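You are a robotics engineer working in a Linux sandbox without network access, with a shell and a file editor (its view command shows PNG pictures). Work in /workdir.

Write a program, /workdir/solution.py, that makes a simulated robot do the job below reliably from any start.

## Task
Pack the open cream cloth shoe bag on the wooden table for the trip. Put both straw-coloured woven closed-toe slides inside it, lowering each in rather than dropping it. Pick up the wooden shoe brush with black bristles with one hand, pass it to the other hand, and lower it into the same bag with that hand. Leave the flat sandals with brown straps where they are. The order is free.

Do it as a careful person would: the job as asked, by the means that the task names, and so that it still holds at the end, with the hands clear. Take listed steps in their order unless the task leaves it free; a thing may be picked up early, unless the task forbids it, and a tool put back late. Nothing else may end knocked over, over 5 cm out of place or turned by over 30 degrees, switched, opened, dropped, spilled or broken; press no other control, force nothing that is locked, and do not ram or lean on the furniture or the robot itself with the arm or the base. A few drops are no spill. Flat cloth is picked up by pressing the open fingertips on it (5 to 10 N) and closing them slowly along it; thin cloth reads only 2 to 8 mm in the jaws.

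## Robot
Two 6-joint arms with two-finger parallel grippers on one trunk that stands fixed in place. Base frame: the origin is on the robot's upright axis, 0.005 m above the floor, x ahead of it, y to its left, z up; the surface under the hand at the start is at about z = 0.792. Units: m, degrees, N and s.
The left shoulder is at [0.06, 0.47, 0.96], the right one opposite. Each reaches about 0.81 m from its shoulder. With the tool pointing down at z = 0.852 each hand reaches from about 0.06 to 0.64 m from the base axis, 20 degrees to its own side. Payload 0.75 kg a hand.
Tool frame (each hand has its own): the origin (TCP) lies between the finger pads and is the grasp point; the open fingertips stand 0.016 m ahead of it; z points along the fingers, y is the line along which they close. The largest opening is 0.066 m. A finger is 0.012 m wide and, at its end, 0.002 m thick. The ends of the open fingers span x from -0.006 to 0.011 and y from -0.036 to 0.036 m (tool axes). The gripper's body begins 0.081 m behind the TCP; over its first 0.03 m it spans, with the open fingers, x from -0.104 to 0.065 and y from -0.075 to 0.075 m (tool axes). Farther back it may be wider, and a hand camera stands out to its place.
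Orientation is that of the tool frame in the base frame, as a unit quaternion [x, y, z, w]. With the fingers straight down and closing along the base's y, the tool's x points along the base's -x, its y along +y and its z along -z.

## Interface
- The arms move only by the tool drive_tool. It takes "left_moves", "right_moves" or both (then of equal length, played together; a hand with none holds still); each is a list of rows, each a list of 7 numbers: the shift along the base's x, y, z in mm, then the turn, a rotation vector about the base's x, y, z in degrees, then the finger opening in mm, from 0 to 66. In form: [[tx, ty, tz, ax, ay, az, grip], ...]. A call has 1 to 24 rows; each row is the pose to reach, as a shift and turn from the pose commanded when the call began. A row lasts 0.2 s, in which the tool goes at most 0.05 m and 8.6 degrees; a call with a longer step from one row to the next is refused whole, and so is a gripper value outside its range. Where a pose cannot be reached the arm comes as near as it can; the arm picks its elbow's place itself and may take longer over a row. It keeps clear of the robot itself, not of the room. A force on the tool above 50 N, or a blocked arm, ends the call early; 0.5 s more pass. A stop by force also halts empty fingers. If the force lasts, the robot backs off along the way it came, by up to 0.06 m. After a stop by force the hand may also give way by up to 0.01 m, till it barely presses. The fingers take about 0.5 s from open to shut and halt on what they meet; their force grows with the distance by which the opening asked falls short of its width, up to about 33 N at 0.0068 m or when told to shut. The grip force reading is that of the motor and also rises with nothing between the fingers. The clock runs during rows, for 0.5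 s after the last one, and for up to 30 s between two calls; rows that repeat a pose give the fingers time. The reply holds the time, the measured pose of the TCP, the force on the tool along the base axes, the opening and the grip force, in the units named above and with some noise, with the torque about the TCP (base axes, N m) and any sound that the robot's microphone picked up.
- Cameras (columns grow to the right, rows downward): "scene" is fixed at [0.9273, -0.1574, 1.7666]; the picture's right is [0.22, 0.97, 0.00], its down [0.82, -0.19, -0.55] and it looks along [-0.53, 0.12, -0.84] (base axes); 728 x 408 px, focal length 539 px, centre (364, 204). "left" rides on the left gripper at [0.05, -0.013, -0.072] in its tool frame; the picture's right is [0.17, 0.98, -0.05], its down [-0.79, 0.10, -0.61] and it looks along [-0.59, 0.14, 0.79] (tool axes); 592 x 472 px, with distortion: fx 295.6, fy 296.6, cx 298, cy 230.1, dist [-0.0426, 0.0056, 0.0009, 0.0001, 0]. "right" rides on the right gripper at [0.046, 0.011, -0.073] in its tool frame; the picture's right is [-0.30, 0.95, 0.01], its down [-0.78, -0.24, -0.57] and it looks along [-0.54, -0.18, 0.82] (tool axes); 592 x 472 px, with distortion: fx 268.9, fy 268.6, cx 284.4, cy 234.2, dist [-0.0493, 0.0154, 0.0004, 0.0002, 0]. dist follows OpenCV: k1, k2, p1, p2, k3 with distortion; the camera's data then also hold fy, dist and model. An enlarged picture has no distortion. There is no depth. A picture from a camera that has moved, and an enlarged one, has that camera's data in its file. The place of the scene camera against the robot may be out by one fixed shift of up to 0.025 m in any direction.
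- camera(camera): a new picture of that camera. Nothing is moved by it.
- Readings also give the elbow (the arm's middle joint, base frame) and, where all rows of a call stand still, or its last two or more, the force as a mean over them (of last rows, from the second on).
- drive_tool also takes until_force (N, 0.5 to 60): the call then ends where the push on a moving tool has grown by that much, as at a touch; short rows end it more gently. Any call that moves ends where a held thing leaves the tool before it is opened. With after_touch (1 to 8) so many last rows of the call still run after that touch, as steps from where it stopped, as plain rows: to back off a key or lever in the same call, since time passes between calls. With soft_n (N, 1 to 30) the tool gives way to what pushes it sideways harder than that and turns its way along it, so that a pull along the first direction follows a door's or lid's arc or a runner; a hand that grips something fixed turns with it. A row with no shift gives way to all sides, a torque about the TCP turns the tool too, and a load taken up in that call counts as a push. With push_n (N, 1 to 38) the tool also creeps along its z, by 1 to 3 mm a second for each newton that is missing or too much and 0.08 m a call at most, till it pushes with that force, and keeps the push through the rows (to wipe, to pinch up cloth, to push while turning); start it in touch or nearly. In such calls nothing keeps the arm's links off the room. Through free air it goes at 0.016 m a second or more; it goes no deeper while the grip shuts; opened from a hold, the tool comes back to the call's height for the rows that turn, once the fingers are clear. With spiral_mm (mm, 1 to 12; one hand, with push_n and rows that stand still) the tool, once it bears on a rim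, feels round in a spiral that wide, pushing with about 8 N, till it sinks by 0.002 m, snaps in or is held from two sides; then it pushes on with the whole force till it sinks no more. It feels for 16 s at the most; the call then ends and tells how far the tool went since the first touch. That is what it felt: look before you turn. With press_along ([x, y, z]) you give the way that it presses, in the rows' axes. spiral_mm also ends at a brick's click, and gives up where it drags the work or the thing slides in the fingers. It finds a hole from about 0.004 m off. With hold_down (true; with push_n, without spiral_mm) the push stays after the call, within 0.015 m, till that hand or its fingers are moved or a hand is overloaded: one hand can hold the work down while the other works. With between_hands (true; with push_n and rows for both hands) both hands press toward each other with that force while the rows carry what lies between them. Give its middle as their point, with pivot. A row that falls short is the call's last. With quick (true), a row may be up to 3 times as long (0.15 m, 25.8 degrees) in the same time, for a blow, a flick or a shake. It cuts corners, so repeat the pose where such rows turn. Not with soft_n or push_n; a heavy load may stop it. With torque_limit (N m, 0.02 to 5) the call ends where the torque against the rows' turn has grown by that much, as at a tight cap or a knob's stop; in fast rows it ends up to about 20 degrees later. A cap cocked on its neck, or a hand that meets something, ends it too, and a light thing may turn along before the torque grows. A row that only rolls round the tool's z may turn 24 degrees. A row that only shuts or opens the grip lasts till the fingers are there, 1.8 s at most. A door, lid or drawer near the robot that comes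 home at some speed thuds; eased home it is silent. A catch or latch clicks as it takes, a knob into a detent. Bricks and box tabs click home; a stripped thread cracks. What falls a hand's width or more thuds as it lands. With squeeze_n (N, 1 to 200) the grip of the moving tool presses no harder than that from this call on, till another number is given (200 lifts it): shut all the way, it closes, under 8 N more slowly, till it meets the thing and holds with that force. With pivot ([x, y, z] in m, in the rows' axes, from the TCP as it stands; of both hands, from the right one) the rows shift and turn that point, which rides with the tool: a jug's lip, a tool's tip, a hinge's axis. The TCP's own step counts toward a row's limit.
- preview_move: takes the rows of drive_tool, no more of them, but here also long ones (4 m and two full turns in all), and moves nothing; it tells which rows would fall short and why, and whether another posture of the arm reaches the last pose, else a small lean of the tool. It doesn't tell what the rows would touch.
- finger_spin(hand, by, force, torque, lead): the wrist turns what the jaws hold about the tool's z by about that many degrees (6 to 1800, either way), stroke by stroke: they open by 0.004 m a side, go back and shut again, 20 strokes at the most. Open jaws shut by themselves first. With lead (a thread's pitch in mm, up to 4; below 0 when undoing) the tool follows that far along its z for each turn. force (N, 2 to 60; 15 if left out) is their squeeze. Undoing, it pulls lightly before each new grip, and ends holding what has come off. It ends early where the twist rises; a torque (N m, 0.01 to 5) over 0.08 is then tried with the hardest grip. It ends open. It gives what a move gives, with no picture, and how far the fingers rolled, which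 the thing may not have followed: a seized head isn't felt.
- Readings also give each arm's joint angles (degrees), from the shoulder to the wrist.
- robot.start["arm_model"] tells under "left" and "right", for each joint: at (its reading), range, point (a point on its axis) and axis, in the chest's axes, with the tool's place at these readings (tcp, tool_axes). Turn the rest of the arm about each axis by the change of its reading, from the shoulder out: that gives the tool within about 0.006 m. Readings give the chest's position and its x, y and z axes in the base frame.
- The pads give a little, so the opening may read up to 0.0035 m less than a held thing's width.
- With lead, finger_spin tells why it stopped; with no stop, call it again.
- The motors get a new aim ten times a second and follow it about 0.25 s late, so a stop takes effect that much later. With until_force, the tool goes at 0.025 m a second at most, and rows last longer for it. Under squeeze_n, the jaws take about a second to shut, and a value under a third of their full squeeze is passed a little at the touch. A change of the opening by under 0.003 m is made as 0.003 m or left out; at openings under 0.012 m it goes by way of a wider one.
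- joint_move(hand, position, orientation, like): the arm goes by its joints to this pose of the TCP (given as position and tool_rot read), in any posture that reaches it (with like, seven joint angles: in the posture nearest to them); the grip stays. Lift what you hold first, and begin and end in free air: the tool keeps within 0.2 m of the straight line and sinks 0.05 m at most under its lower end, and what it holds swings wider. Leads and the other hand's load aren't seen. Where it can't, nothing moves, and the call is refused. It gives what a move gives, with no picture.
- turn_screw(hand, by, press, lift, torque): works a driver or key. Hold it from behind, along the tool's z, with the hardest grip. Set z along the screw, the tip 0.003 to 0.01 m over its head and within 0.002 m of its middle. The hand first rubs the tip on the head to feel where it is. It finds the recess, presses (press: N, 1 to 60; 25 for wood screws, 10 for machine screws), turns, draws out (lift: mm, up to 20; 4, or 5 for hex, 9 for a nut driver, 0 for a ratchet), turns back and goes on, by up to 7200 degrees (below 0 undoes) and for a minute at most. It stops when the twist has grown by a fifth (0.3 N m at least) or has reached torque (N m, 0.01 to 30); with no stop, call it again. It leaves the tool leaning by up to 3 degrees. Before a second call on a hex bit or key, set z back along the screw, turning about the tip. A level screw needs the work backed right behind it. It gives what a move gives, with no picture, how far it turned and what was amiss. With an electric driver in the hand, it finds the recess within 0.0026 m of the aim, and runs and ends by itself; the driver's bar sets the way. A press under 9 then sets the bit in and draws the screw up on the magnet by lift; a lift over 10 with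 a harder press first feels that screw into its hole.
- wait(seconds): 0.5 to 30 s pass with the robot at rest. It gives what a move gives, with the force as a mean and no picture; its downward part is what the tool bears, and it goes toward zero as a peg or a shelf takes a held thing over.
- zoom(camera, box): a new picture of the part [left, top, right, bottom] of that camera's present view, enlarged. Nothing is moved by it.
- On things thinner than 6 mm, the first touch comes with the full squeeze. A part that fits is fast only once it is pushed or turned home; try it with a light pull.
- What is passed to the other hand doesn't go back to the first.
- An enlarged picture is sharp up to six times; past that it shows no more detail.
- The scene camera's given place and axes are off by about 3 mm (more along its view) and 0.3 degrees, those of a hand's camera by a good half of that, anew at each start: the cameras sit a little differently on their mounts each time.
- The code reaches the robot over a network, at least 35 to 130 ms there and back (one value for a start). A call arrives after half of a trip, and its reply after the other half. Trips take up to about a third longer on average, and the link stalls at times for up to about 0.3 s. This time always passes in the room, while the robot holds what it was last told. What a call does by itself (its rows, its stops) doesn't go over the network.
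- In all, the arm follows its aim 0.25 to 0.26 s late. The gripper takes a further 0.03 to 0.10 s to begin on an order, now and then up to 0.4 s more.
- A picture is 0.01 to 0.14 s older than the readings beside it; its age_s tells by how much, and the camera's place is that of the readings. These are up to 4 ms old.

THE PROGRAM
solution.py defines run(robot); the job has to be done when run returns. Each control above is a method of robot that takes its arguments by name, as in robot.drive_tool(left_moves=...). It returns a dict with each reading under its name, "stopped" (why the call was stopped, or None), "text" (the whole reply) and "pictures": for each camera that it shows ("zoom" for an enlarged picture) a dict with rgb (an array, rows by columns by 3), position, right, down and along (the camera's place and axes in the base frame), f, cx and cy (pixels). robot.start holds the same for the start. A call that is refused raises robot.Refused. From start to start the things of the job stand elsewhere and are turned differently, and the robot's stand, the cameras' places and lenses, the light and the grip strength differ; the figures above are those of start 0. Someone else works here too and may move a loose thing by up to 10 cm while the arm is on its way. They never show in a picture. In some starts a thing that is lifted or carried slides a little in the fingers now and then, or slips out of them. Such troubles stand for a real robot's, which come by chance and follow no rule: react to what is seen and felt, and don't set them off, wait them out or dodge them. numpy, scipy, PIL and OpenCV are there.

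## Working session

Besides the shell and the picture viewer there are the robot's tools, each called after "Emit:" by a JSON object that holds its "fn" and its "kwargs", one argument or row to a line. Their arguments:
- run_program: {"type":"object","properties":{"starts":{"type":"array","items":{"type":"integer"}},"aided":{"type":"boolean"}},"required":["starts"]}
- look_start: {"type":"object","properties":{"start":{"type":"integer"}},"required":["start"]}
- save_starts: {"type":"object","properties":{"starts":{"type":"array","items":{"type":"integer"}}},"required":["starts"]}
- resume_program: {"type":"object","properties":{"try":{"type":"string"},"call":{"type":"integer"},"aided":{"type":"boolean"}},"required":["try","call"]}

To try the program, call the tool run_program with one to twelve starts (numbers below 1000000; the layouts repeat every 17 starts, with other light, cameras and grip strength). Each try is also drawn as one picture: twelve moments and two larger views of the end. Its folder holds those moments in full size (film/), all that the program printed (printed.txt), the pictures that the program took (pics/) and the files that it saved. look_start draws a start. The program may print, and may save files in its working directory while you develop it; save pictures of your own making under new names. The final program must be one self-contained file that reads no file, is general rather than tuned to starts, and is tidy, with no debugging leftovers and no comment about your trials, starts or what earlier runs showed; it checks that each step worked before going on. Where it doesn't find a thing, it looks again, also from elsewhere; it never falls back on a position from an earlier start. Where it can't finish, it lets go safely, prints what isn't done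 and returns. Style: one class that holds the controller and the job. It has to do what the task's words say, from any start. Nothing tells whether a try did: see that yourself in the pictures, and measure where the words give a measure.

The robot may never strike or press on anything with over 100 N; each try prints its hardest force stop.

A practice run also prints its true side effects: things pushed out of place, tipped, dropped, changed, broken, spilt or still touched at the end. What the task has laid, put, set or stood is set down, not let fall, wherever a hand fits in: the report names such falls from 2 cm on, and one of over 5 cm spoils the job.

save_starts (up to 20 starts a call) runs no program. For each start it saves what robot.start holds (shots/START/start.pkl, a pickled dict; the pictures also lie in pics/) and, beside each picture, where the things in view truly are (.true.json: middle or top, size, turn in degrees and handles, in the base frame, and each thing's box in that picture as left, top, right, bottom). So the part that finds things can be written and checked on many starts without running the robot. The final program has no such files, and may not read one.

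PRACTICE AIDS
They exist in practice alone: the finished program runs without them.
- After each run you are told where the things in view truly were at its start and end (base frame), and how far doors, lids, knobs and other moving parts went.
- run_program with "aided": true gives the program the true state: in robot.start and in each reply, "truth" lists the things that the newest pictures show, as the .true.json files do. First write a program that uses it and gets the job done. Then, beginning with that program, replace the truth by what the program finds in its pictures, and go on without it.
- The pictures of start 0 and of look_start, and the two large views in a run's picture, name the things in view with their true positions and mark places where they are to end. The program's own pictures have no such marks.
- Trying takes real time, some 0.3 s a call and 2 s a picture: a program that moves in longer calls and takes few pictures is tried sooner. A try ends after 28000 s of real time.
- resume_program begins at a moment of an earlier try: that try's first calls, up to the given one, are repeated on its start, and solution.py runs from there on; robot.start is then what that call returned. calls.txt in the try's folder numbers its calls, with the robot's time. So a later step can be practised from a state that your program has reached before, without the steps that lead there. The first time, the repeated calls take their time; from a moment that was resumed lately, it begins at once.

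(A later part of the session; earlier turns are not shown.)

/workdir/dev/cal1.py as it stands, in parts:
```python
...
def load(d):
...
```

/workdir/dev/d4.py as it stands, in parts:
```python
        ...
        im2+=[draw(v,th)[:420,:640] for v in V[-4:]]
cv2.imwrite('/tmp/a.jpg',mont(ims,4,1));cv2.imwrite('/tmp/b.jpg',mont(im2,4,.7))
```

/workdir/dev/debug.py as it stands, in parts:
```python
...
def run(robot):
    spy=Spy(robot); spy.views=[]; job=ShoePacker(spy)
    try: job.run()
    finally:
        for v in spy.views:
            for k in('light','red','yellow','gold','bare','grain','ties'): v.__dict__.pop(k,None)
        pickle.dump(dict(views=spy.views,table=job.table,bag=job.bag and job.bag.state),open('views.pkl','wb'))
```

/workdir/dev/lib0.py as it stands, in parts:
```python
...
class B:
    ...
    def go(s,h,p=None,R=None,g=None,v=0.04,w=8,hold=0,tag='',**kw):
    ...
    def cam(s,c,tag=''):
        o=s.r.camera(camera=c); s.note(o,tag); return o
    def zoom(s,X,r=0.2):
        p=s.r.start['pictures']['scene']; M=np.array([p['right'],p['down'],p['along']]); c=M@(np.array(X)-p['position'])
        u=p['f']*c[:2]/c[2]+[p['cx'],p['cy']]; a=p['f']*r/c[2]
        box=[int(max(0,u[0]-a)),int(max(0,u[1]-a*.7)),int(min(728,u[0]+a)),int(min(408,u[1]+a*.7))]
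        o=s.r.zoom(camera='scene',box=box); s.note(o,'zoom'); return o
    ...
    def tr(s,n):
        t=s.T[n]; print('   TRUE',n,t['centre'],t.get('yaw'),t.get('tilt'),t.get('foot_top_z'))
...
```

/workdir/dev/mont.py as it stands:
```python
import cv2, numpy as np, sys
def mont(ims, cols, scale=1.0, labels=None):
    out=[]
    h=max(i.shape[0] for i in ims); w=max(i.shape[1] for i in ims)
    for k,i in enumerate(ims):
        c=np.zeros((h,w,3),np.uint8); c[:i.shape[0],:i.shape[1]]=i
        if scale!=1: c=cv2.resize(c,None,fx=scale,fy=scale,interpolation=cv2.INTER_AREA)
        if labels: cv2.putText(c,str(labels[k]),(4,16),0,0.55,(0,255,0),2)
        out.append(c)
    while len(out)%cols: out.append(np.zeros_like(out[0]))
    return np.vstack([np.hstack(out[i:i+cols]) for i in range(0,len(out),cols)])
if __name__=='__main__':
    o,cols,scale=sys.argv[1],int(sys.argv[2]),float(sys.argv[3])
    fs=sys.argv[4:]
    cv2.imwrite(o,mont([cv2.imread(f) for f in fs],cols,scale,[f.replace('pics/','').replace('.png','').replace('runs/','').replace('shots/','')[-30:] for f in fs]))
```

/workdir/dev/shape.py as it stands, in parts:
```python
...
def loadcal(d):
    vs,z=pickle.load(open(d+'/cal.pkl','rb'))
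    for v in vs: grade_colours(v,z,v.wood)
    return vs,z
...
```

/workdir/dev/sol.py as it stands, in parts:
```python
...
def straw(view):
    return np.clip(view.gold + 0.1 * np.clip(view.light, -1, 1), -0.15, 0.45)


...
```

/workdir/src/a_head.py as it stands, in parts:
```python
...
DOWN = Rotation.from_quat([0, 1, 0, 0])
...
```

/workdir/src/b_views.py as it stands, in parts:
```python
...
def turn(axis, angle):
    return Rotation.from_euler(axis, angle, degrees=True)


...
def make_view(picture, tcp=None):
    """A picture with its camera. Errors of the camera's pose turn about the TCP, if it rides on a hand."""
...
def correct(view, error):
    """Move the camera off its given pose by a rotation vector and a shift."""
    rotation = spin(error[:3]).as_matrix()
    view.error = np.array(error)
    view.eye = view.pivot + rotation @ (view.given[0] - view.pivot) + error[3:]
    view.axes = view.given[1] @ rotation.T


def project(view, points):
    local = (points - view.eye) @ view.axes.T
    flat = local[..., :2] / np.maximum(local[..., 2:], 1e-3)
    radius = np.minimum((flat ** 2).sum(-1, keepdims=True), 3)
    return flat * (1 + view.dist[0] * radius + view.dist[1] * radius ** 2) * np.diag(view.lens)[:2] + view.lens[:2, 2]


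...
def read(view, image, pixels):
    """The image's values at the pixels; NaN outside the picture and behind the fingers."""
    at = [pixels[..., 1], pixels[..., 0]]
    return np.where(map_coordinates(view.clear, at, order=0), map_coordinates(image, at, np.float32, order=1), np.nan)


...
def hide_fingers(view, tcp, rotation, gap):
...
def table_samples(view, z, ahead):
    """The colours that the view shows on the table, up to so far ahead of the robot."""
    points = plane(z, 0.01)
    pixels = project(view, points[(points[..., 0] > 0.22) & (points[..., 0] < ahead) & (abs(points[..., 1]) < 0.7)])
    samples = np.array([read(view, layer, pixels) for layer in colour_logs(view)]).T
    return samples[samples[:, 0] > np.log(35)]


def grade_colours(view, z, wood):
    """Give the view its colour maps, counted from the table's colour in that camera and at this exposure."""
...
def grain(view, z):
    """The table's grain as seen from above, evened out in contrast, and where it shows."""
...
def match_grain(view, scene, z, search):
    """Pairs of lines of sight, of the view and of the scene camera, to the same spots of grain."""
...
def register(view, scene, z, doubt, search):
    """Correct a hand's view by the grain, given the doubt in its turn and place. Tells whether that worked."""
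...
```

View /workdir/runs/011_start1/film.png

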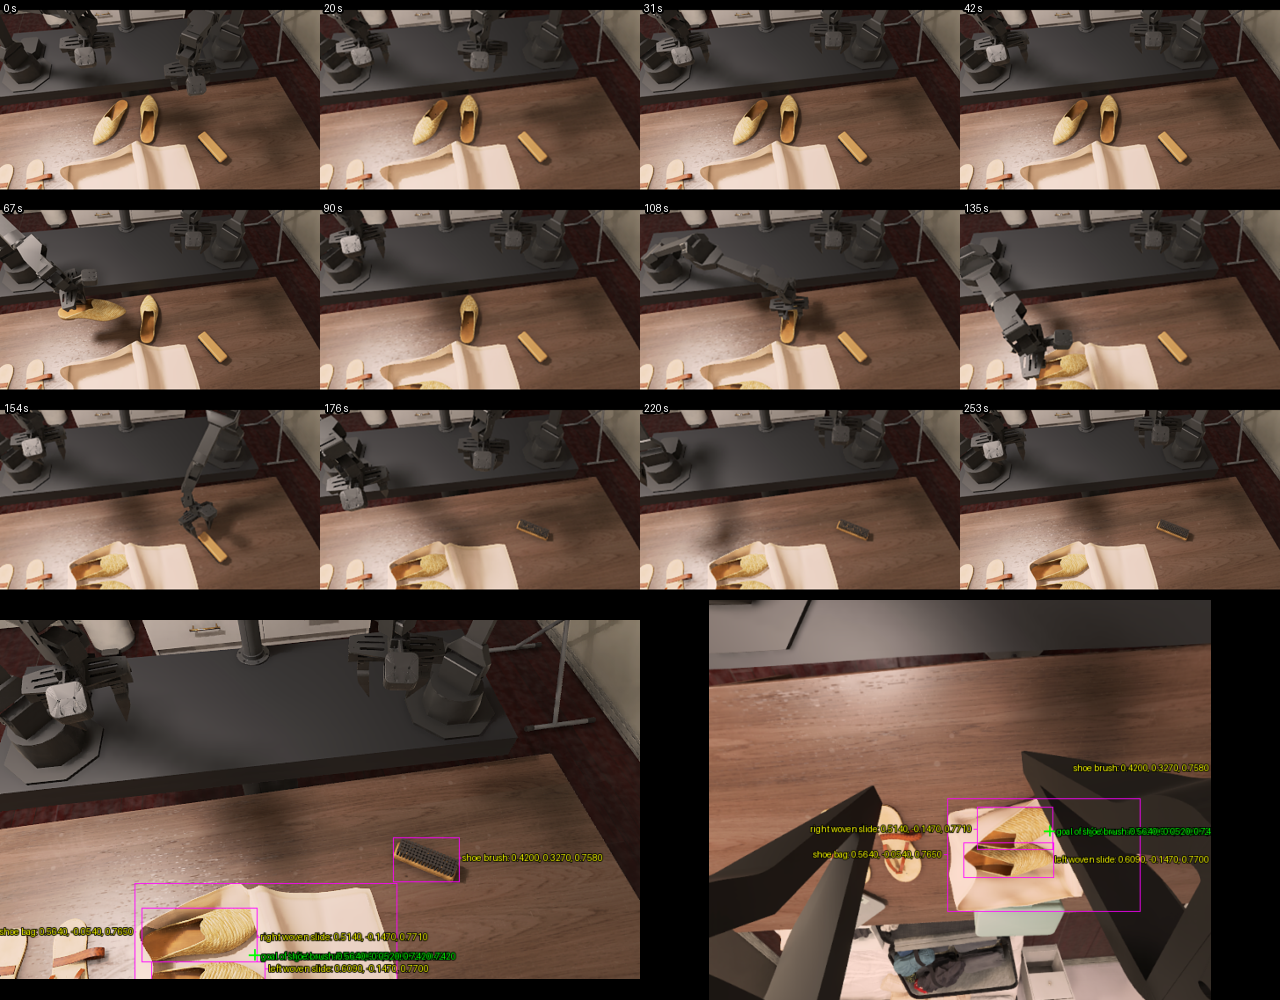

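```bash
cd /workdir/runs/011_start1; grep -n "take_brush" trace.txt | head -2; awk '/^take_brush/{c++} c==1' trace.txt | grep -v "^align\|^look\|camera" | cut -c1-260 | head -50; ls pics | grep png | tr '\n' ' '
```

```text
265:take_brush
314:take_brush
take_brush
search brush
  -> True 250 [ 4.2  0.7 -2.3] [ 2.  5. -4.]
  -> True 250 [0.6 1.3 2.9] [-2.  1.  3.]
  -> brush[0.49, 0.293, 0.745, 27.735, 0.0, 0.0, 0.135, 0.041, 0.04] s1.00
pick left brush[0.49, 0.293, 0.745, 27.735, 0.0, 0.0, 0.135, 0.041, 0.04] s1.00 .
   #106 l t 150.1 [0.4063, 0.2537, 0.9451] F [-1.4, -0.3, 5.4] gap 0.066 q [49, 7, 0, 112, -44, 58, 102]   
      err [-4.  3.  6.] tilt 41 [ 0. -1. -1.]
  -> True 219 [ 4.2 -0.1 -3.5] [ 4. -5.  7.]
follow brush[0.49, 0.293, 0.745, 27.735, 0.0, 0.0, 0.135, 0.041, 0.04] s1.00 . .
  -> brush[0.488, 0.293, 0.745, 27.623, 0.0, 0.0, 0.135, 0.041, 0.04] s1.00
   #108 l t 152.0 [0.4397, 0.2734, 0.8486] F [1.9, -2.0, 5.9] gap 0.066 q [43, 20, 0, 114, -52, 45, 113]   
      err [ 1. -1.  1.] tilt 40 [-0. -0. -0.]
  -> True 215 [ 3.6  0.1 -4.3] [ 4. -8.  8.]
follow brush[0.488, 0.293, 0.745, 27.623, 0.0, 0.0, 0.135, 0.041, 0.04] s1.00 . .
  -> brush[0.489, 0.293, 0.745, 27.783, 0.0, 0.0, 0.135, 0.041, 0.04] s1.00
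close_on left brush[0.489, 0.293, 0.745, 27.783, 0.0, 0.0, 0.135, 0.041, 0.04] s1.00 .
   #110 l t 154.2 [0.4353, 0.2752, 0.7974] F [1.5, -0.8, 5.2] gap 0.066 q [43, 28, 0, 116, -60, 42, 124]   
      err [ 1.  2. -0.] tilt 40 [-0.  0.  0.]
   #111 l t 155.6 [0.4501, 0.2862, 0.7689] F [-7.7, 4.9, 6.6] gap 0.066 q [40, 33, 0, 114, -65, 39, 127]   
      err [-4.  2. -2.] tilt 40 [ 1.  1. -0.]
   #112 l t 157.0 [0.4507, 0.286, 0.7692] F [-9.1, 5.7, 6.5] gap 0.0399 q [40, 33, 0, 114, -64, 39, 127]   
pass_brush
free_spot
  -> [0.28  0.    0.745]
   #113 l t 159.7 [0.4511, 0.2865, 0.9135] F [-3.7, 2.7, -1.0] gap 0.0 q [40, 14, 0, 109, -44, 54, 98] stopped in row 8 (left hand): the held thing left the tool; the commanded pose is now the measured one  
time_s: 159.7 | left_position: [0.4511, 0.2865, 0.9135] | left_tool_rot: [-0.262, 0.914, 0.087, 0.298] | left_contact_force: [-3.7, 2.7, -1.0] | left_ft_torque: [-0.07, -0.07, -0.14] | left_finger_gap: 0.0 | left_grasp_force: 15.4 | left_joint angles: [40.2, 1
recover
   #114 l t 161.1 [0.4511, 0.2865, 0.9135] F [-3.4, 2.8, -1.9] gap 0.025 q [40, 14, 0, 109, -44, 54, 98]   
   #115 l t 162.3 [0.4511, 0.2866, 0.9466] F [0.3, 0.5, -9.4] gap 0.025 q [40, 11, 0, 105, -41, 60, 92]   
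      err [  0.   0. -11.] tilt 39 
   #116 l t 165.1 [0.2286, 0.247, 1.0647] F [1.7, -1.8, -7.8] gap 0.0657 q [50, -15, 0, 106, 4, 90, 45]   
      err [ 5. -1.  7.] tilt 1 [-0.  0.  2.]
   #117 r t 166.3 [0.2295, -0.2358, 1.076] F [0.3, -1.4, -1.6] gap 0.0657 q [55, -15, 0, 103, -2, 89, 47]   
pack_brush 1
000_left.png 000_right.png 000_scene.png 007_left.png 009_right.png 012_left.png 014_right.png 015_scene.png 020_left.png 022_right.png 024_left.png 027_right.png 028_scene.png 032_scene.png 033_left.png 034_right.png 037_right.png 042_scene.png 043_left.png 044_right.png 047_right.png 049_right.png 059_zoom.png 060_right.png 061_scene.png 063_zoom.png 066_zoom.png 068_zoom.png 071_zoom.png 077_right.png 080_scene.png 083_scene.png 084_left.png 085_right.png 089_right.png 091_right.png 100_zoom.png 101_right.png 102_scene.png 104_zoom.png 106_zoom.png 109_zoom.png 111_zoom.png 117_right.png 120_scene.png 123_scene.png 124_left.png 125_right.png 127_left.png 129_left.png 140_scene.png 141_left.png 142_right.png 144_left.png 146_right.png 149_left.png 151_right.png 153_left.png 156_right.png 161_scene.png 162_left.png 163_right.png 165_left.png 167_right.png 169_left.png 172_right.png 174_left.png 176_right.png 182_scene.png 183_left.png 184_right.png 186_left.png 188_right.png 190_left.png 192_right.png 195_left.png 197_right.png 
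```

```bash
cd /workdir/runs/011_start1; python ../../dev/mont.py /tmp/a.jpg 4 0.68 pics/{049_right,060_right,066_zoom,071_zoom,077_right,104_zoom,106_zoom,109_zoom,111_zoom,117_right,127_left,129_left}.png; sed -n 125,136p calls.txt | cut -c1-200; sed -n 1,30p trace.txt | cut -c1-150
```

```text
125 176.1 s drive_tool
126 176.2 s camera
127 178.2 s drive_tool
128 178.3 s camera
129 182.9 s drive_tool
130 183.0 s camera
131 186.2 s drive_tool
132 186.3 s camera
133 190.6 s drive_tool
134 192.6 s drive_tool
135 193.8 s drive_tool
136 195.0 s drive_tool
recover
   #1 l t 1.2 [0.3704, 0.1952, 1.0325] F [-0.7, 1.1, -0.4] gap 0.066 q [42, 11, 0, 81, 0, 89, 41]   
   #2 l t 3.0 [0.2232, 0.2376, 1.0541] F [8.2, -9.7, 3.2] gap 0.066 q [55, -14, 0, 107, 0, 88, 44]   
      err [ 3. -2.  2.] tilt 0 [-0. -0. -0.]
   #3 r t 4.2 [0.2751, -0.0904, 1.0835] F [-3.5, -6.9, -5.3] gap 0.066 q [60, 17, 0, 63, 0, 101, 60]   
   #4 r t 6.1 [0.2211, -0.2389, 1.0547] F [8.2, 12.7, 7.4] gap 0.066 q [55, -14, 0, 106, 0, 88, 44]   
      err [1. 1. 2.] tilt 1 [-0.  1. -0.]
measure_table 0
   #5 l t 7.9 [0.3752, 0.2225, 1.0537] F [-12.7, 8.8, -8.3] gap 0.066 q [38, 8, 0, 81, 0, 90, 27]   
      err [-5.  3.  1.] tilt 0 [-0. -0.  0.]
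   #6 camera {'camera': 'left'} [('left wo', [0.316, -0.109, 0.77], -33.0, 0), ('right w', [0.32, 0.059, 0.77], 170.0, 0), ('shoe br', [0.497, 0.3, 0.
   #7 r t 9.8 [0.3756, -0.2225, 1.0542] F [-14.6, -10.4, -9.2] gap 0.066 q [38, 8, 0, 82, 1, 90, 26]   
      err [-4. -3.  2.] tilt 1 [ 1. -0.  0.]
   #8 camera {'camera': 'right'} [('left wo', [0.316, -0.109, 0.77], -33.0, 0), ('right w', [0.32, 0.059, 0.77], 170.0, 0), ('shoe br', [0.497, 0.3, 0
   #9 l t 11.7 [0.2235, 0.2377, 1.0506] F [8.2, -10.0, 6.4] gap 0.066 q [55, -14, 0, 107, 0, 88, 44]   
      err [ 4. -2. -2.] tilt 1 [ 1.  1. -0.]
   #10 camera {'camera': 'left'} [('left wo', [0.316, -0.109, 0.77], -33.0, 0), ('right w', [0.32, 0.059, 0.77], 170.0, 0), ('shoe br', [0.497, 0.3, 0
   #11 r t 13.6 [0.2238, -0.2375, 1.0496] F [8.4, 11.7, 7.1] gap 0.066 q [55, -14, 0, 107, 0, 88, 44]   
      err [ 4.  3. -3.] tilt 1 [-1.  0.  0.]
   #12 camera {'camera': 'right'} [('left wo', [0.316, -0.109, 0.77], -33.0, 0), ('right w', [0.32, 0.059, 0.77], 170.0, 0), ('shoe br', [0.497, 0.3, 
   #13 camera {'camera': 'scene'} [('left wo', [0.316, -0.109, 0.77], -33.0, 0), ('right w', [0.32, 0.059, 0.77], 170.0, 0), ('shoe br', [0.497, 0.3, 
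recover
   #14 l t 16.9 [0.2223, 0.238, 1.0501] F [7.5, -8.9, 5.0] gap 0.066 q [55, -14, 0, 107, 0, 88, 44]   
   #15 r t 18.1 [0.2234, -0.2376, 1.0497] F [9.2, 13.0, 6.0] gap 0.066 q [55, -14, 0, 107, 0, 88, 44]   
measure_table 1
   #16 l t 19.7 [0.2981, 0.124, 1.0541] F [-8.0, 13.8, -8.0] gap 0.066 q [56, 11, 0, 76, 0, 92, 44]   
      err [-2.  4.  2.] tilt 1 [-1. -1. -0.]
   #17 camera {'camera': 'left'} [('left wo', [0.316, -0.109, 0.77], -33.0, 0), ('right w', [0.32, 0.059, 0.77], 170.0, 0), ('shoe br', [0.497, 0.3, 0
   #18 r t 21.4 [0.2982, -0.124, 1.0544] F [-10.4, -15.4, -9.6] gap 0.066 q [56, 11, 0, 76, 0, 91, 44]   
      err [-2. -4.  2.] tilt 1 [ 1. -1.  0.]
```

View /tmp/a.jpg

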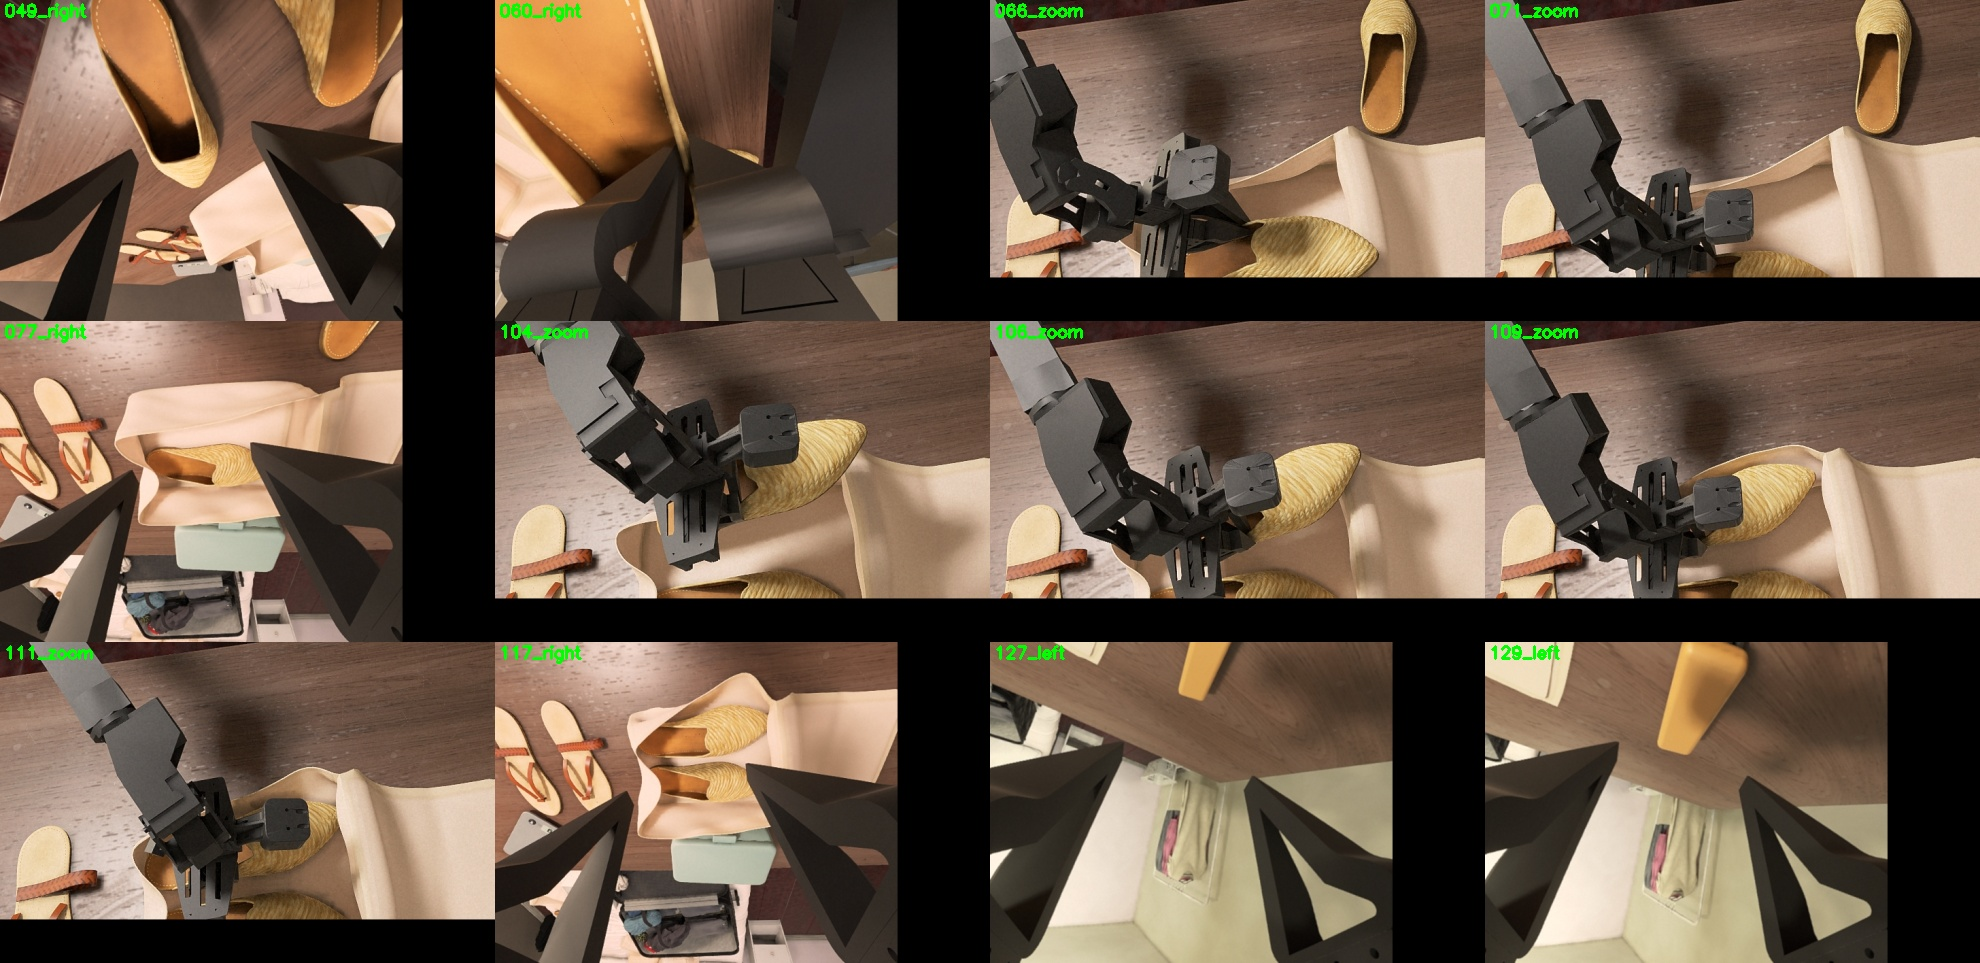

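```bash
cd /workdir; cat dev/lib0.py > solution.py; cat >> solution.py <<'EOF'
def run(robot):
    b=B(robot); h='left'
    for k in range(7):
        b.cam(h); b.zoom([.48,.29,.8],.14); b.tr('shoe brush')
        b.go(h,b.p[h]+[0,0,.025],g=0,v=.0125)
EOF
```

```text
(no output)
```

Emit:
{"fn": "resume_program", "kwargs": {
  "try": "011_start1",
  "call": 112,
  "aided": true
}}

```text
start 1: the program crashed; ended at 157 s after 1 calls; force stops 0; side effects: shoe brush is still touched; shoe brush lies mostly off the cloth; picture: runs/012_start1/film.png
truly, at the start (base frame, m): left woven slide middle [0.316, -0.109, 0.77], turned -33.0 degrees; shoe bag middle [0.569, -0.05, 0.771]; right woven slide middle [0.32, 0.059, 0.77], turned 170.0 degrees; shoe brush middle [0.497, 0.3, 0.758], turned -152.0 degrees
truly, at the end (base frame, m): left woven slide middle [0.609, -0.147, 0.77], turned 85.0 degrees; shoe bag middle [0.564, -0.054, 0.765]; right woven slide middle [0.514, -0.147, 0.771], turned 96.0 degrees; shoe brush middle [0.497, 0.3, 0.758], turned -152.0 degrees
truly, parts that move: wash case lid turns from 0 (shut) to 110 (open) degrees: -0 at the start, -0 to -0 on the way, -0 at the end
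Traceback (most recent call last):
  File "solution.py", line 63, in run
    b.cam(h); b.zoom([.48,.29,.8],.14); b.tr('shoe brush')
              ~~~~~~^^^^^^^^^^^^^^^^^^
  File "solution.py", line 41, in zoom
    p=s.r.start['pictures']['scene']; M=np.array([p['right'],p['down'],p['along']]); c=M@(np.array(X)-p['position'])
      ~~~~~~~~~~~~~~~~~~~~~^^^^^^^^^
KeyError: 'scene'
```

```bash
cd /workdir; sed -i "s/p=s.r.start\['pictures'\]\['scene'\];/s.sc=p=getattr(s,'sc',None) or s.r.camera(camera='scene')['pictures']['scene'];/" dev/lib0.py solution.py
```

```text
(no output)
```

Emit:
{"fn": "resume_program", "kwargs": {
  "try": "011_start1",
  "call": 112,
  "aided": true
}}

```text
start 1: the program ran to its end; ended at 167 s after 22 calls; force stops 0; side effects: shoe brush is still touched; shoe brush lies mostly off the cloth; picture: runs/013_start1/film.png
truly, at the start (base frame, m): left woven slide middle [0.316, -0.109, 0.77], turned -33.0 degrees; shoe bag middle [0.569, -0.05, 0.771]; right woven slide middle [0.32, 0.059, 0.77], turned 170.0 degrees; shoe brush middle [0.497, 0.3, 0.758], turned -152.0 degrees
truly, at the end (base frame, m): left woven slide middle [0.609, -0.147, 0.77], turned 85.0 degrees; shoe bag middle [0.564, -0.054, 0.765]; right woven slide middle [0.514, -0.147, 0.771], turned 96.0 degrees; shoe brush middle [0.498, 0.305, 0.918], turned -151.0 degrees
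   TRUE shoe brush [0.497, 0.3, 0.758] -152.0 0 [0.739, 0.777]
 left t 158.5 p [0.4483, 0.287, 0.7791] err [ -2.2   1.  -15.2] [ 0.7  1.2 -0.3] F [3.3, -3.3, -9.9] gap 0.0399 20.0  []
   TRUE shoe brush [0.495, 0.302, 0.768] -152.0 1 [0.748, 0.788]
 left t 159.9 p [0.4487, 0.2869, 0.8045] err [ -1.8   0.9 -14.8] [ 0.8  1.2 -0. ] F [3.1, -2.4, -10.9] gap 0.0399 19.6  []
   TRUE shoe brush [0.495, 0.303, 0.794] -152.0 1 [0.774, 0.813]
 left t 161.2 p [0.4482, 0.2884, 0.8276] err [ -2.3   2.4 -16.7] [ 1.1  1.3 -0.2] F [-0.5, 1.7, -10.8] gap 0.0399 19.5  []
   TRUE shoe brush [0.495, 0.305, 0.817] -152.0 2 [0.797, 0.837]
 left t 162.7 p [0.4492, 0.2879, 0.8525] err [ -1.3   1.9 -16.8] [ 1.1  1.3 -0.2] F [-0.4, 1.7, -9.6] gap 0.0399 20.3  []
   TRUE shoe brush [0.496, 0.305, 0.842] -152.0 2 [0.822, 0.863]
 left t 164.2 p [0.4497, 0.2876, 0.8775] err [ -0.8   1.6 -16.8] [ 1.   1.3 -0.1] F [-0.1, 1.2, -10.0] gap 0.0399 20.3  []
   TRUE shoe brush [0.496, 0.305, 0.867] -151.0 2 [0.847, 0.888]
 left t 165.6 p [0.4507, 0.2871, 0.9015] err [  0.2   1.1 -17.8] [ 1.   1.3 -0.1] F [0.9, 0.7, -10.5] gap 0.0399 19.9  []
   TRUE shoe brush [0.497, 0.305, 0.892] -151.0 2 [0.872, 0.913]
 left t 167.0 p [0.452, 0.2863, 0.927] err [  1.5   0.3 -17.3] [ 1.   1.3 -0.1] F [0.2, 1.3, -10.9] gap 0.0399 20.5  []
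```

```bash
cd /workdir; cat dev/lib0.py > solution.py; cat >> solution.py <<'EOF'
def run(robot):
    b=B(robot); h='left'
    sh=(1-np.cos(np.linspace(0,np.pi,10)))/2
    o=robot.drive_tool(left_moves=[[0,0,float(168*s),0,0,0,0] for s in sh[1:]]); print(o['stopped'],o['left_finger_gap'],o['left_grasp_force']); b.cam('scene'); b.tr('shoe brush')
    for d in([-.1,0,0],[.1,0,0],[0,0,-.1],[0,0,.1]):
        b.go(h,b.p[h]+d,g=0,v=.05); b.cam('scene'); b.tr('shoe brush')
EOF
grep -A1 "stopped in" runs/011_start1/trace.txt | tail -1
```

```text
time_s: 159.7 | left_position: [0.4511, 0.2865, 0.9135] | left_tool_rot: [-0.262, 0.914, 0.087, 0.298] | left_contact_force: [-3.7, 2.7, -1.0] | left_ft_torque: [-0.07, -0.07, -0.14] | left_finger_gap: 0.0 | left_grasp_force: 15.4 | left_joint angles: [40.2, 13.8, 0.0, 109.0, -44.0, 54.1, 97.8] | left_elbow: [0.159, 0.3858, 1.2369] | right_position: [0.2295, -0.2358, 1.076] | right_tool_rot: [-0.069, 0.997, 0.012, 0.
```

Emit:
{"fn": "resume_program", "kwargs": {
  "try": "011_start1",
  "call": 112,
  "aided": true
}}

```text
start 1: the program ran to its end; ended at 164 s after 10 calls; force stops 0; side effects: shoe brush is still touched; shoe brush lies mostly off the cloth; picture: runs/014_start1/film.png
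truly, at the start (base frame, m): left woven slide middle [0.316, -0.109, 0.77], turned -33.0 degrees; shoe bag middle [0.569, -0.05, 0.771]; right woven slide middle [0.32, 0.059, 0.77], turned 170.0 degrees; shoe brush middle [0.497, 0.3, 0.758], turned -152.0 degrees
truly, at the end (base frame, m): left woven slide middle [0.609, -0.147, 0.77], turned 85.0 degrees; shoe bag middle [0.564, -0.054, 0.765]; right woven slide middle [0.514, -0.147, 0.771], turned 96.0 degrees; shoe brush middle [0.497, 0.305, 0.906], turned -151.0 degrees
None 0.0399 19.6
   TRUE shoe brush [0.497, 0.305, 0.909] -151.0 2 [0.888, 0.931]
 left t 160.5 p [0.3564, 0.2836, 0.9296] err [  5.9  -2.4 160.3] [0.7 0.3 0.2] F [9.8, -8.9, -4.9] gap 0.0399 19.8  []
   TRUE shoe brush [0.403, 0.303, 0.919] -151.0 1 [0.899, 0.939]
 left t 161.6 p [0.4491, 0.2857, 0.9346] err [ -1.4  -0.3 165.3] [0.4 0.1 0.3] F [-9.7, 6.9, -0.5] gap 0.0399 20.1  []
   TRUE shoe brush [0.497, 0.304, 0.924] -151.0 1 [0.904, 0.945]
 left t 162.7 p [0.4538, 0.284, 0.8406] err [  3.3  -2.  171.3] [-0.2 -0.5  0.4] F [1.4, -3.6, 5.0] gap 0.0398 20.4  []
   TRUE shoe brush [0.5, 0.299, 0.825] -152.0 5 [0.799, 0.851]
 left t 163.7 p [0.4517, 0.2864, 0.9202] err [  1.2   0.4 150.9] [1.1 1.2 0.1] F [0.8, 2.3, -9.0] gap 0.0398 19.7  []
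   TRUE shoe brush [0.497, 0.305, 0.906] -151.0 6 [0.88, 0.933]
```

```bash
cd /workdir/dev; cat > d6.py <<'EOF'
from shape import *
import json
D='/workdir/runs/011_start1/'
def pic(n):
    p=json.load(open(D+'pics/'+n+'.json')); p['rgb']=cv2.imread(D+'pics/'+n+'.png')[...,::-1].copy(); return p
vs=[]
for n,t in(('007_left',[0.3752,0.2225,1.0537]),('009_right',[0.3756,-0.2225,1.0542]),('012_left',[0.2235,0.2377,1.0506]),('014_right',[0.2238,-0.2375,1.0496])):
    v=make_view(pic(n),np.array(t)); hide_fingers(v,np.array(t),turn('z',-11*np.sign(t[1]))*DOWN,.066); v.name=n[4:]; vs.append(v)
sc=make_view(pic('015_scene')); sc.name='scene'; z=.7325
W={n:np.median(np.concatenate([table_samples(v,z,.5) for v in vs+[sc] if v.name==n]),0) for n in('scene','left','right')}
for v in vs+[sc]: grade_colours(v,z,W[v.name])
sc.grain=grain(sc,z)
for v in vs:
    n0=len(match_grain(v,sc,z,.07)[0]); ok=register(v,sc,z,(4,.04),.07); print(v.name,n0,ok,len(v.ties[0]),v.error.round(3))
cv2.imwrite('/tmp/a.jpg',mont([np.clip(128+50*grain(v,z)[0],0,255).astype(np.uint8)[:500,100:,None].repeat(3,-1) for v in [sc]+vs]+[sc.rgb[...,::-1]],2,.8))
R=pickle.load(open(D+'views.pkl','rb')); z=R['table']; ims=[]
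for v in R['views'][-9:]:
    grade_colours(v,z,v.wood); u=project(v,np.array([.413,.32,.76])).astype(int)
    if v.name!='right':
        lk=np.clip(np.maximum(straw(v),-0.4*v.light-v.red),-.15,.45)
        ims+=[cv2.resize(cv2.getRectSubPix(i,(130,130),tuple(map(float,u))),None,fx=2,fy=2) for i in [v.rgb[...,::-1].copy()]+[np.clip(128+k,0,255).astype(np.uint8)[...,None].repeat(3,-1) for k in(100*v.light,300*v.red,300*v.gold,280*lk)]]
cv2.imwrite('/tmp/b.jpg',mont(ims,5,.8))
EOF
python d6.py
```

```text
left 137 True 151 [ 3.536e+00 -2.210e+00 -2.336e+00  8.000e-03 -1.000e-03 -5.000e-03]
right 30 True 31 [-4.410e-01  1.338e+00  2.795e+00  1.000e-03 -1.400e-02  3.000e-03]
left 130 True 152 [ 3.029e+00 -3.028e+00 -2.562e+00  1.000e-02  1.000e-03 -6.000e-03]
right 14 False 20 [0. 0. 0. 0. 0. 0.]
```

View /tmp/a.jpg

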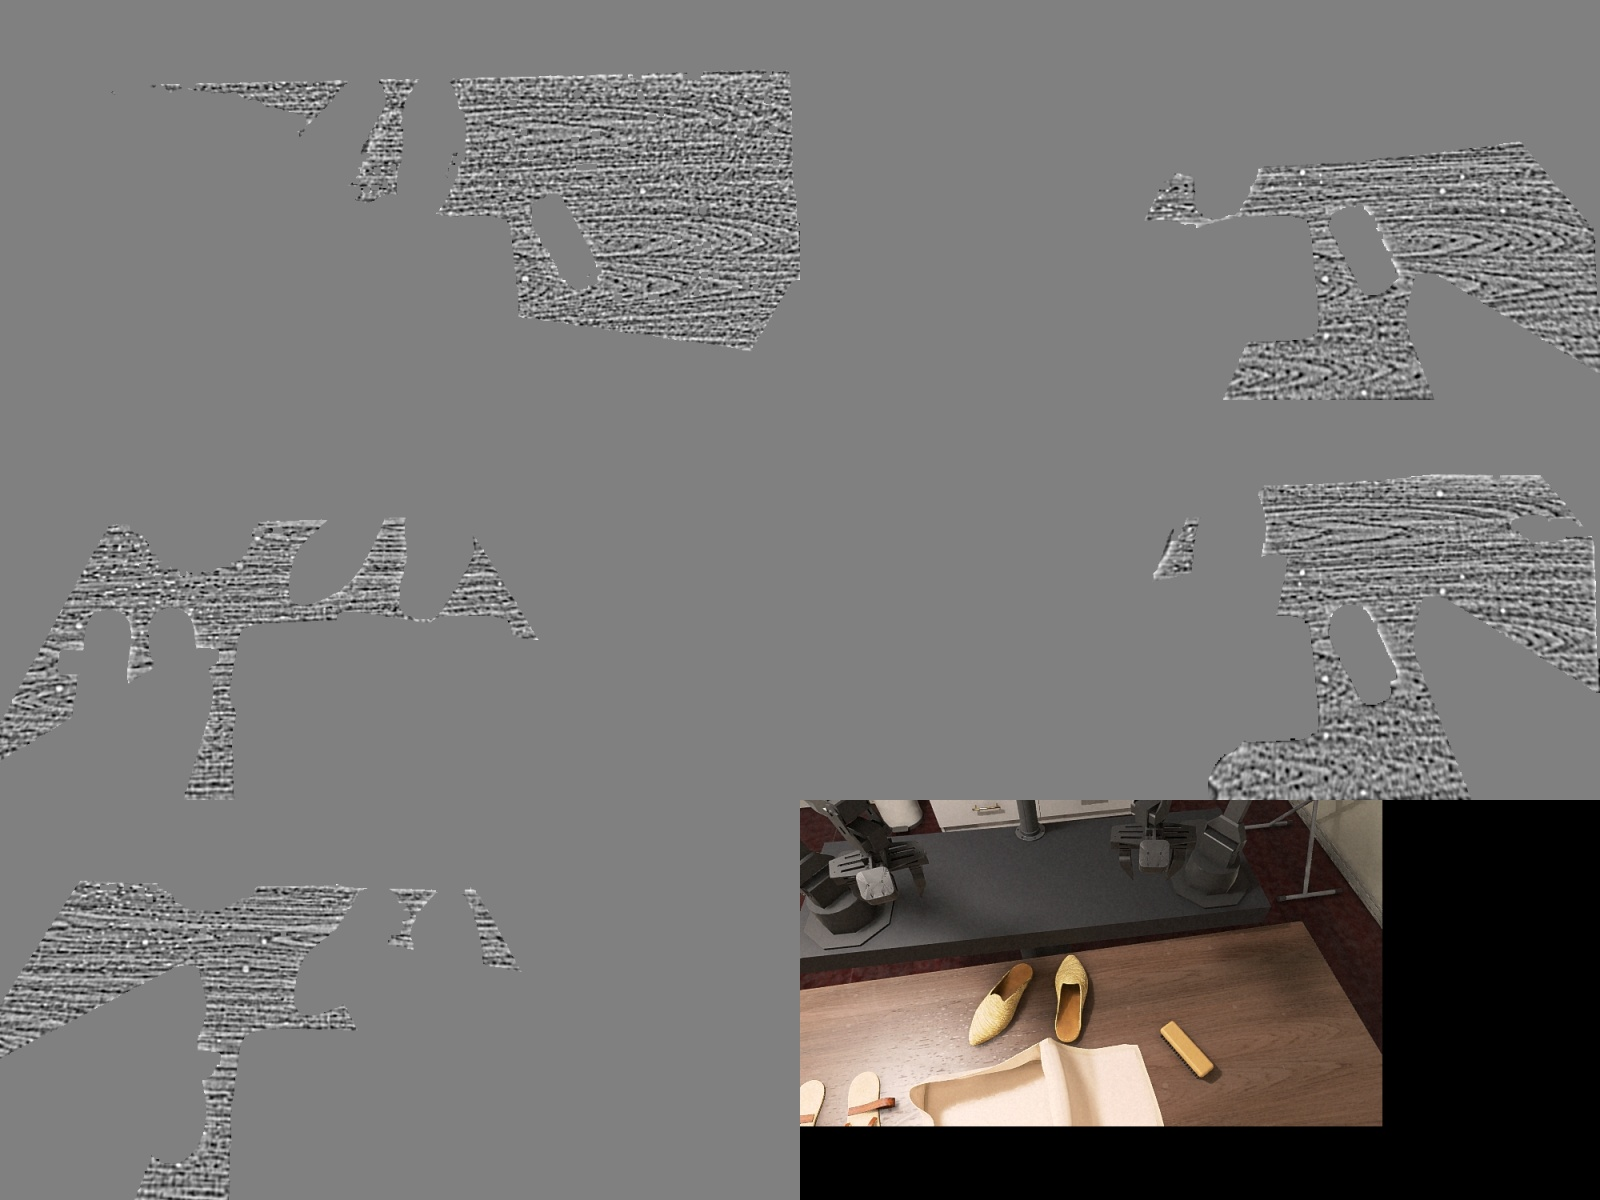

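View /tmp/b.jpg

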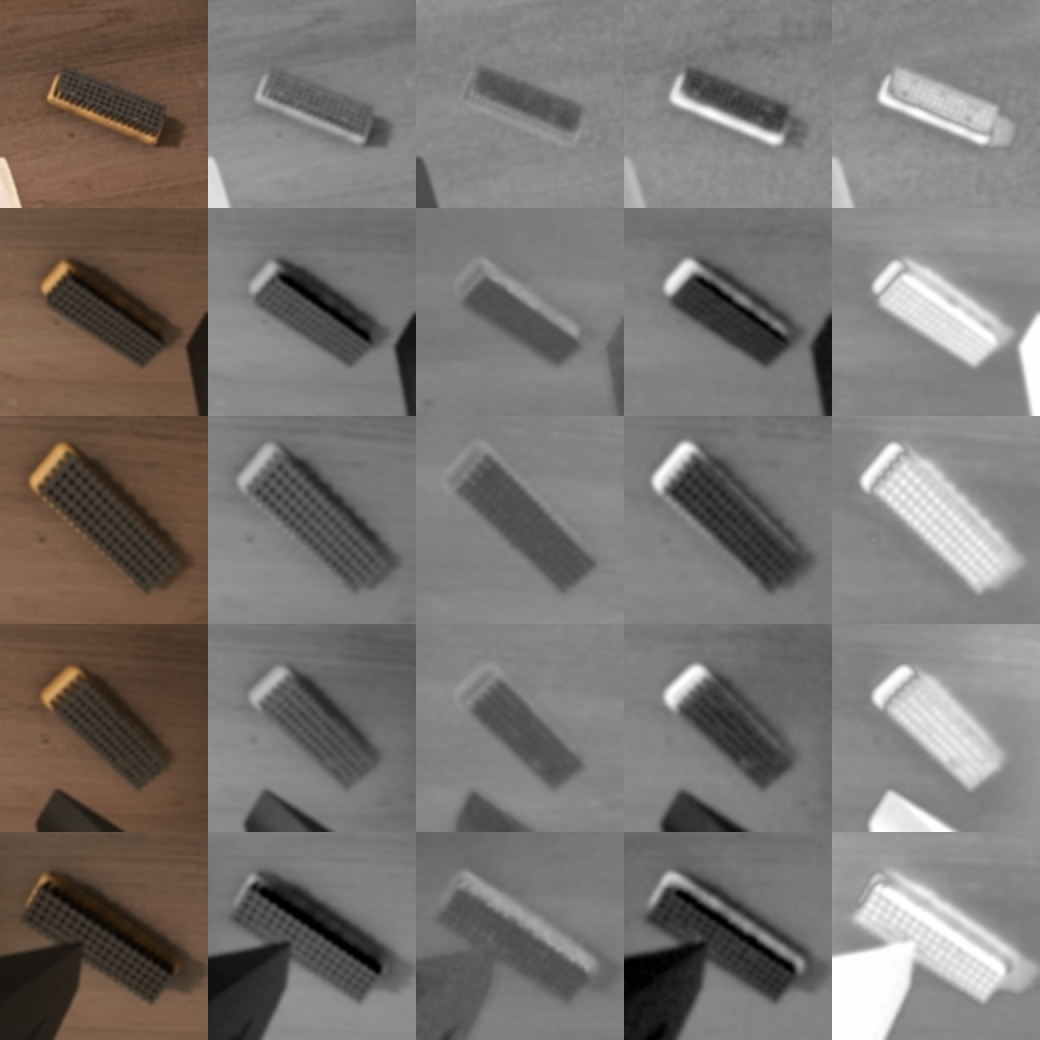

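```bash
cd /workdir/dev; cat > d7.py <<'EOF'
exec(open('d6.py').read().split("sc.grain=grain")[0])
def test(name,vs,sc,z):
    out=name; b0=sc.bare
    for m in (b0,np.ones_like(b0),(sc.gold<.2)&(sc.light>-1)):
        sc.bare=m; sc.grain=grain(sc,z); out+=' |'
        for v in vs:
            correct(v,np.zeros(6)); ok=register(v,sc,z,(4,.04),.07); out+=f' {v.name[0]}{len(v.ties[0])}'+('' if ok else '!')
    print(out)
test('011',vs,sc,z)
for d in sorted(glob.glob('/workdir/runs/00[89]_*')):
    vs,z=loadcal(d); sc=[v for v in vs if v.name=='scene'][-1]; correct(sc,np.zeros(6)); test(d[-7:],[v for v in vs if v.tag=='survey'],sc,z+.01)
EOF
python d7.py
```

```text
011 | l151 r31 l152 r20! | l151 r85 l152 r50 | l151 r84 l152 r47
_start3 | l207 l189 r176 r81 | l204 l190 r175 r81 | l205 l189 r175 r81
_start4 | l159 l145 r128 r72 | l158 l146 r135 r81 | l159 l145 r128 r80
_start5 | l222 l225 r142 r86 | l222 l225 r144 r106 | l222 l225 r141 r120
_start7 | l82 l97 r147 r154 | l103 l109 r145 r157 | l107 l109 r152 r155
_start0 | l161 r45 l165 | l161 r88 l165 | l161 r84 l165
_start1 | l130 r24! l158 | l130 r57 l158 | l130 r55 l158
start10 | l94 r63 l96 | l93 r113 l96 | l94 r115 l96
start11 | l99 r62 l117 | l109 r74 l128 | l109 r77 l121
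start12 | l242 r105 l218 | l244 r102 l218 | l243 r101 l218
start13 | l200 r66 l205 | l201 r67 l207 | l201 r65 l204
start15 | l119 r75 l107 | l128 r85 l124 | l129 r91 l125
start16 | l63 r68 l90 | l75 r96 l90 | l63 r98 l90
_start2 | l206 r73 l192 | l196 r71 l190 | l203 r71 l190
_start6 | l223 r179 l197 | l223 r180 l197 | l223 r180 l197
_start8 | l179 r109 l201 | l179 r107 l202 | l179 r96 l202
_start9 | l236 r149 l211 | l236 r148 l210 | l236 r148 l211
```

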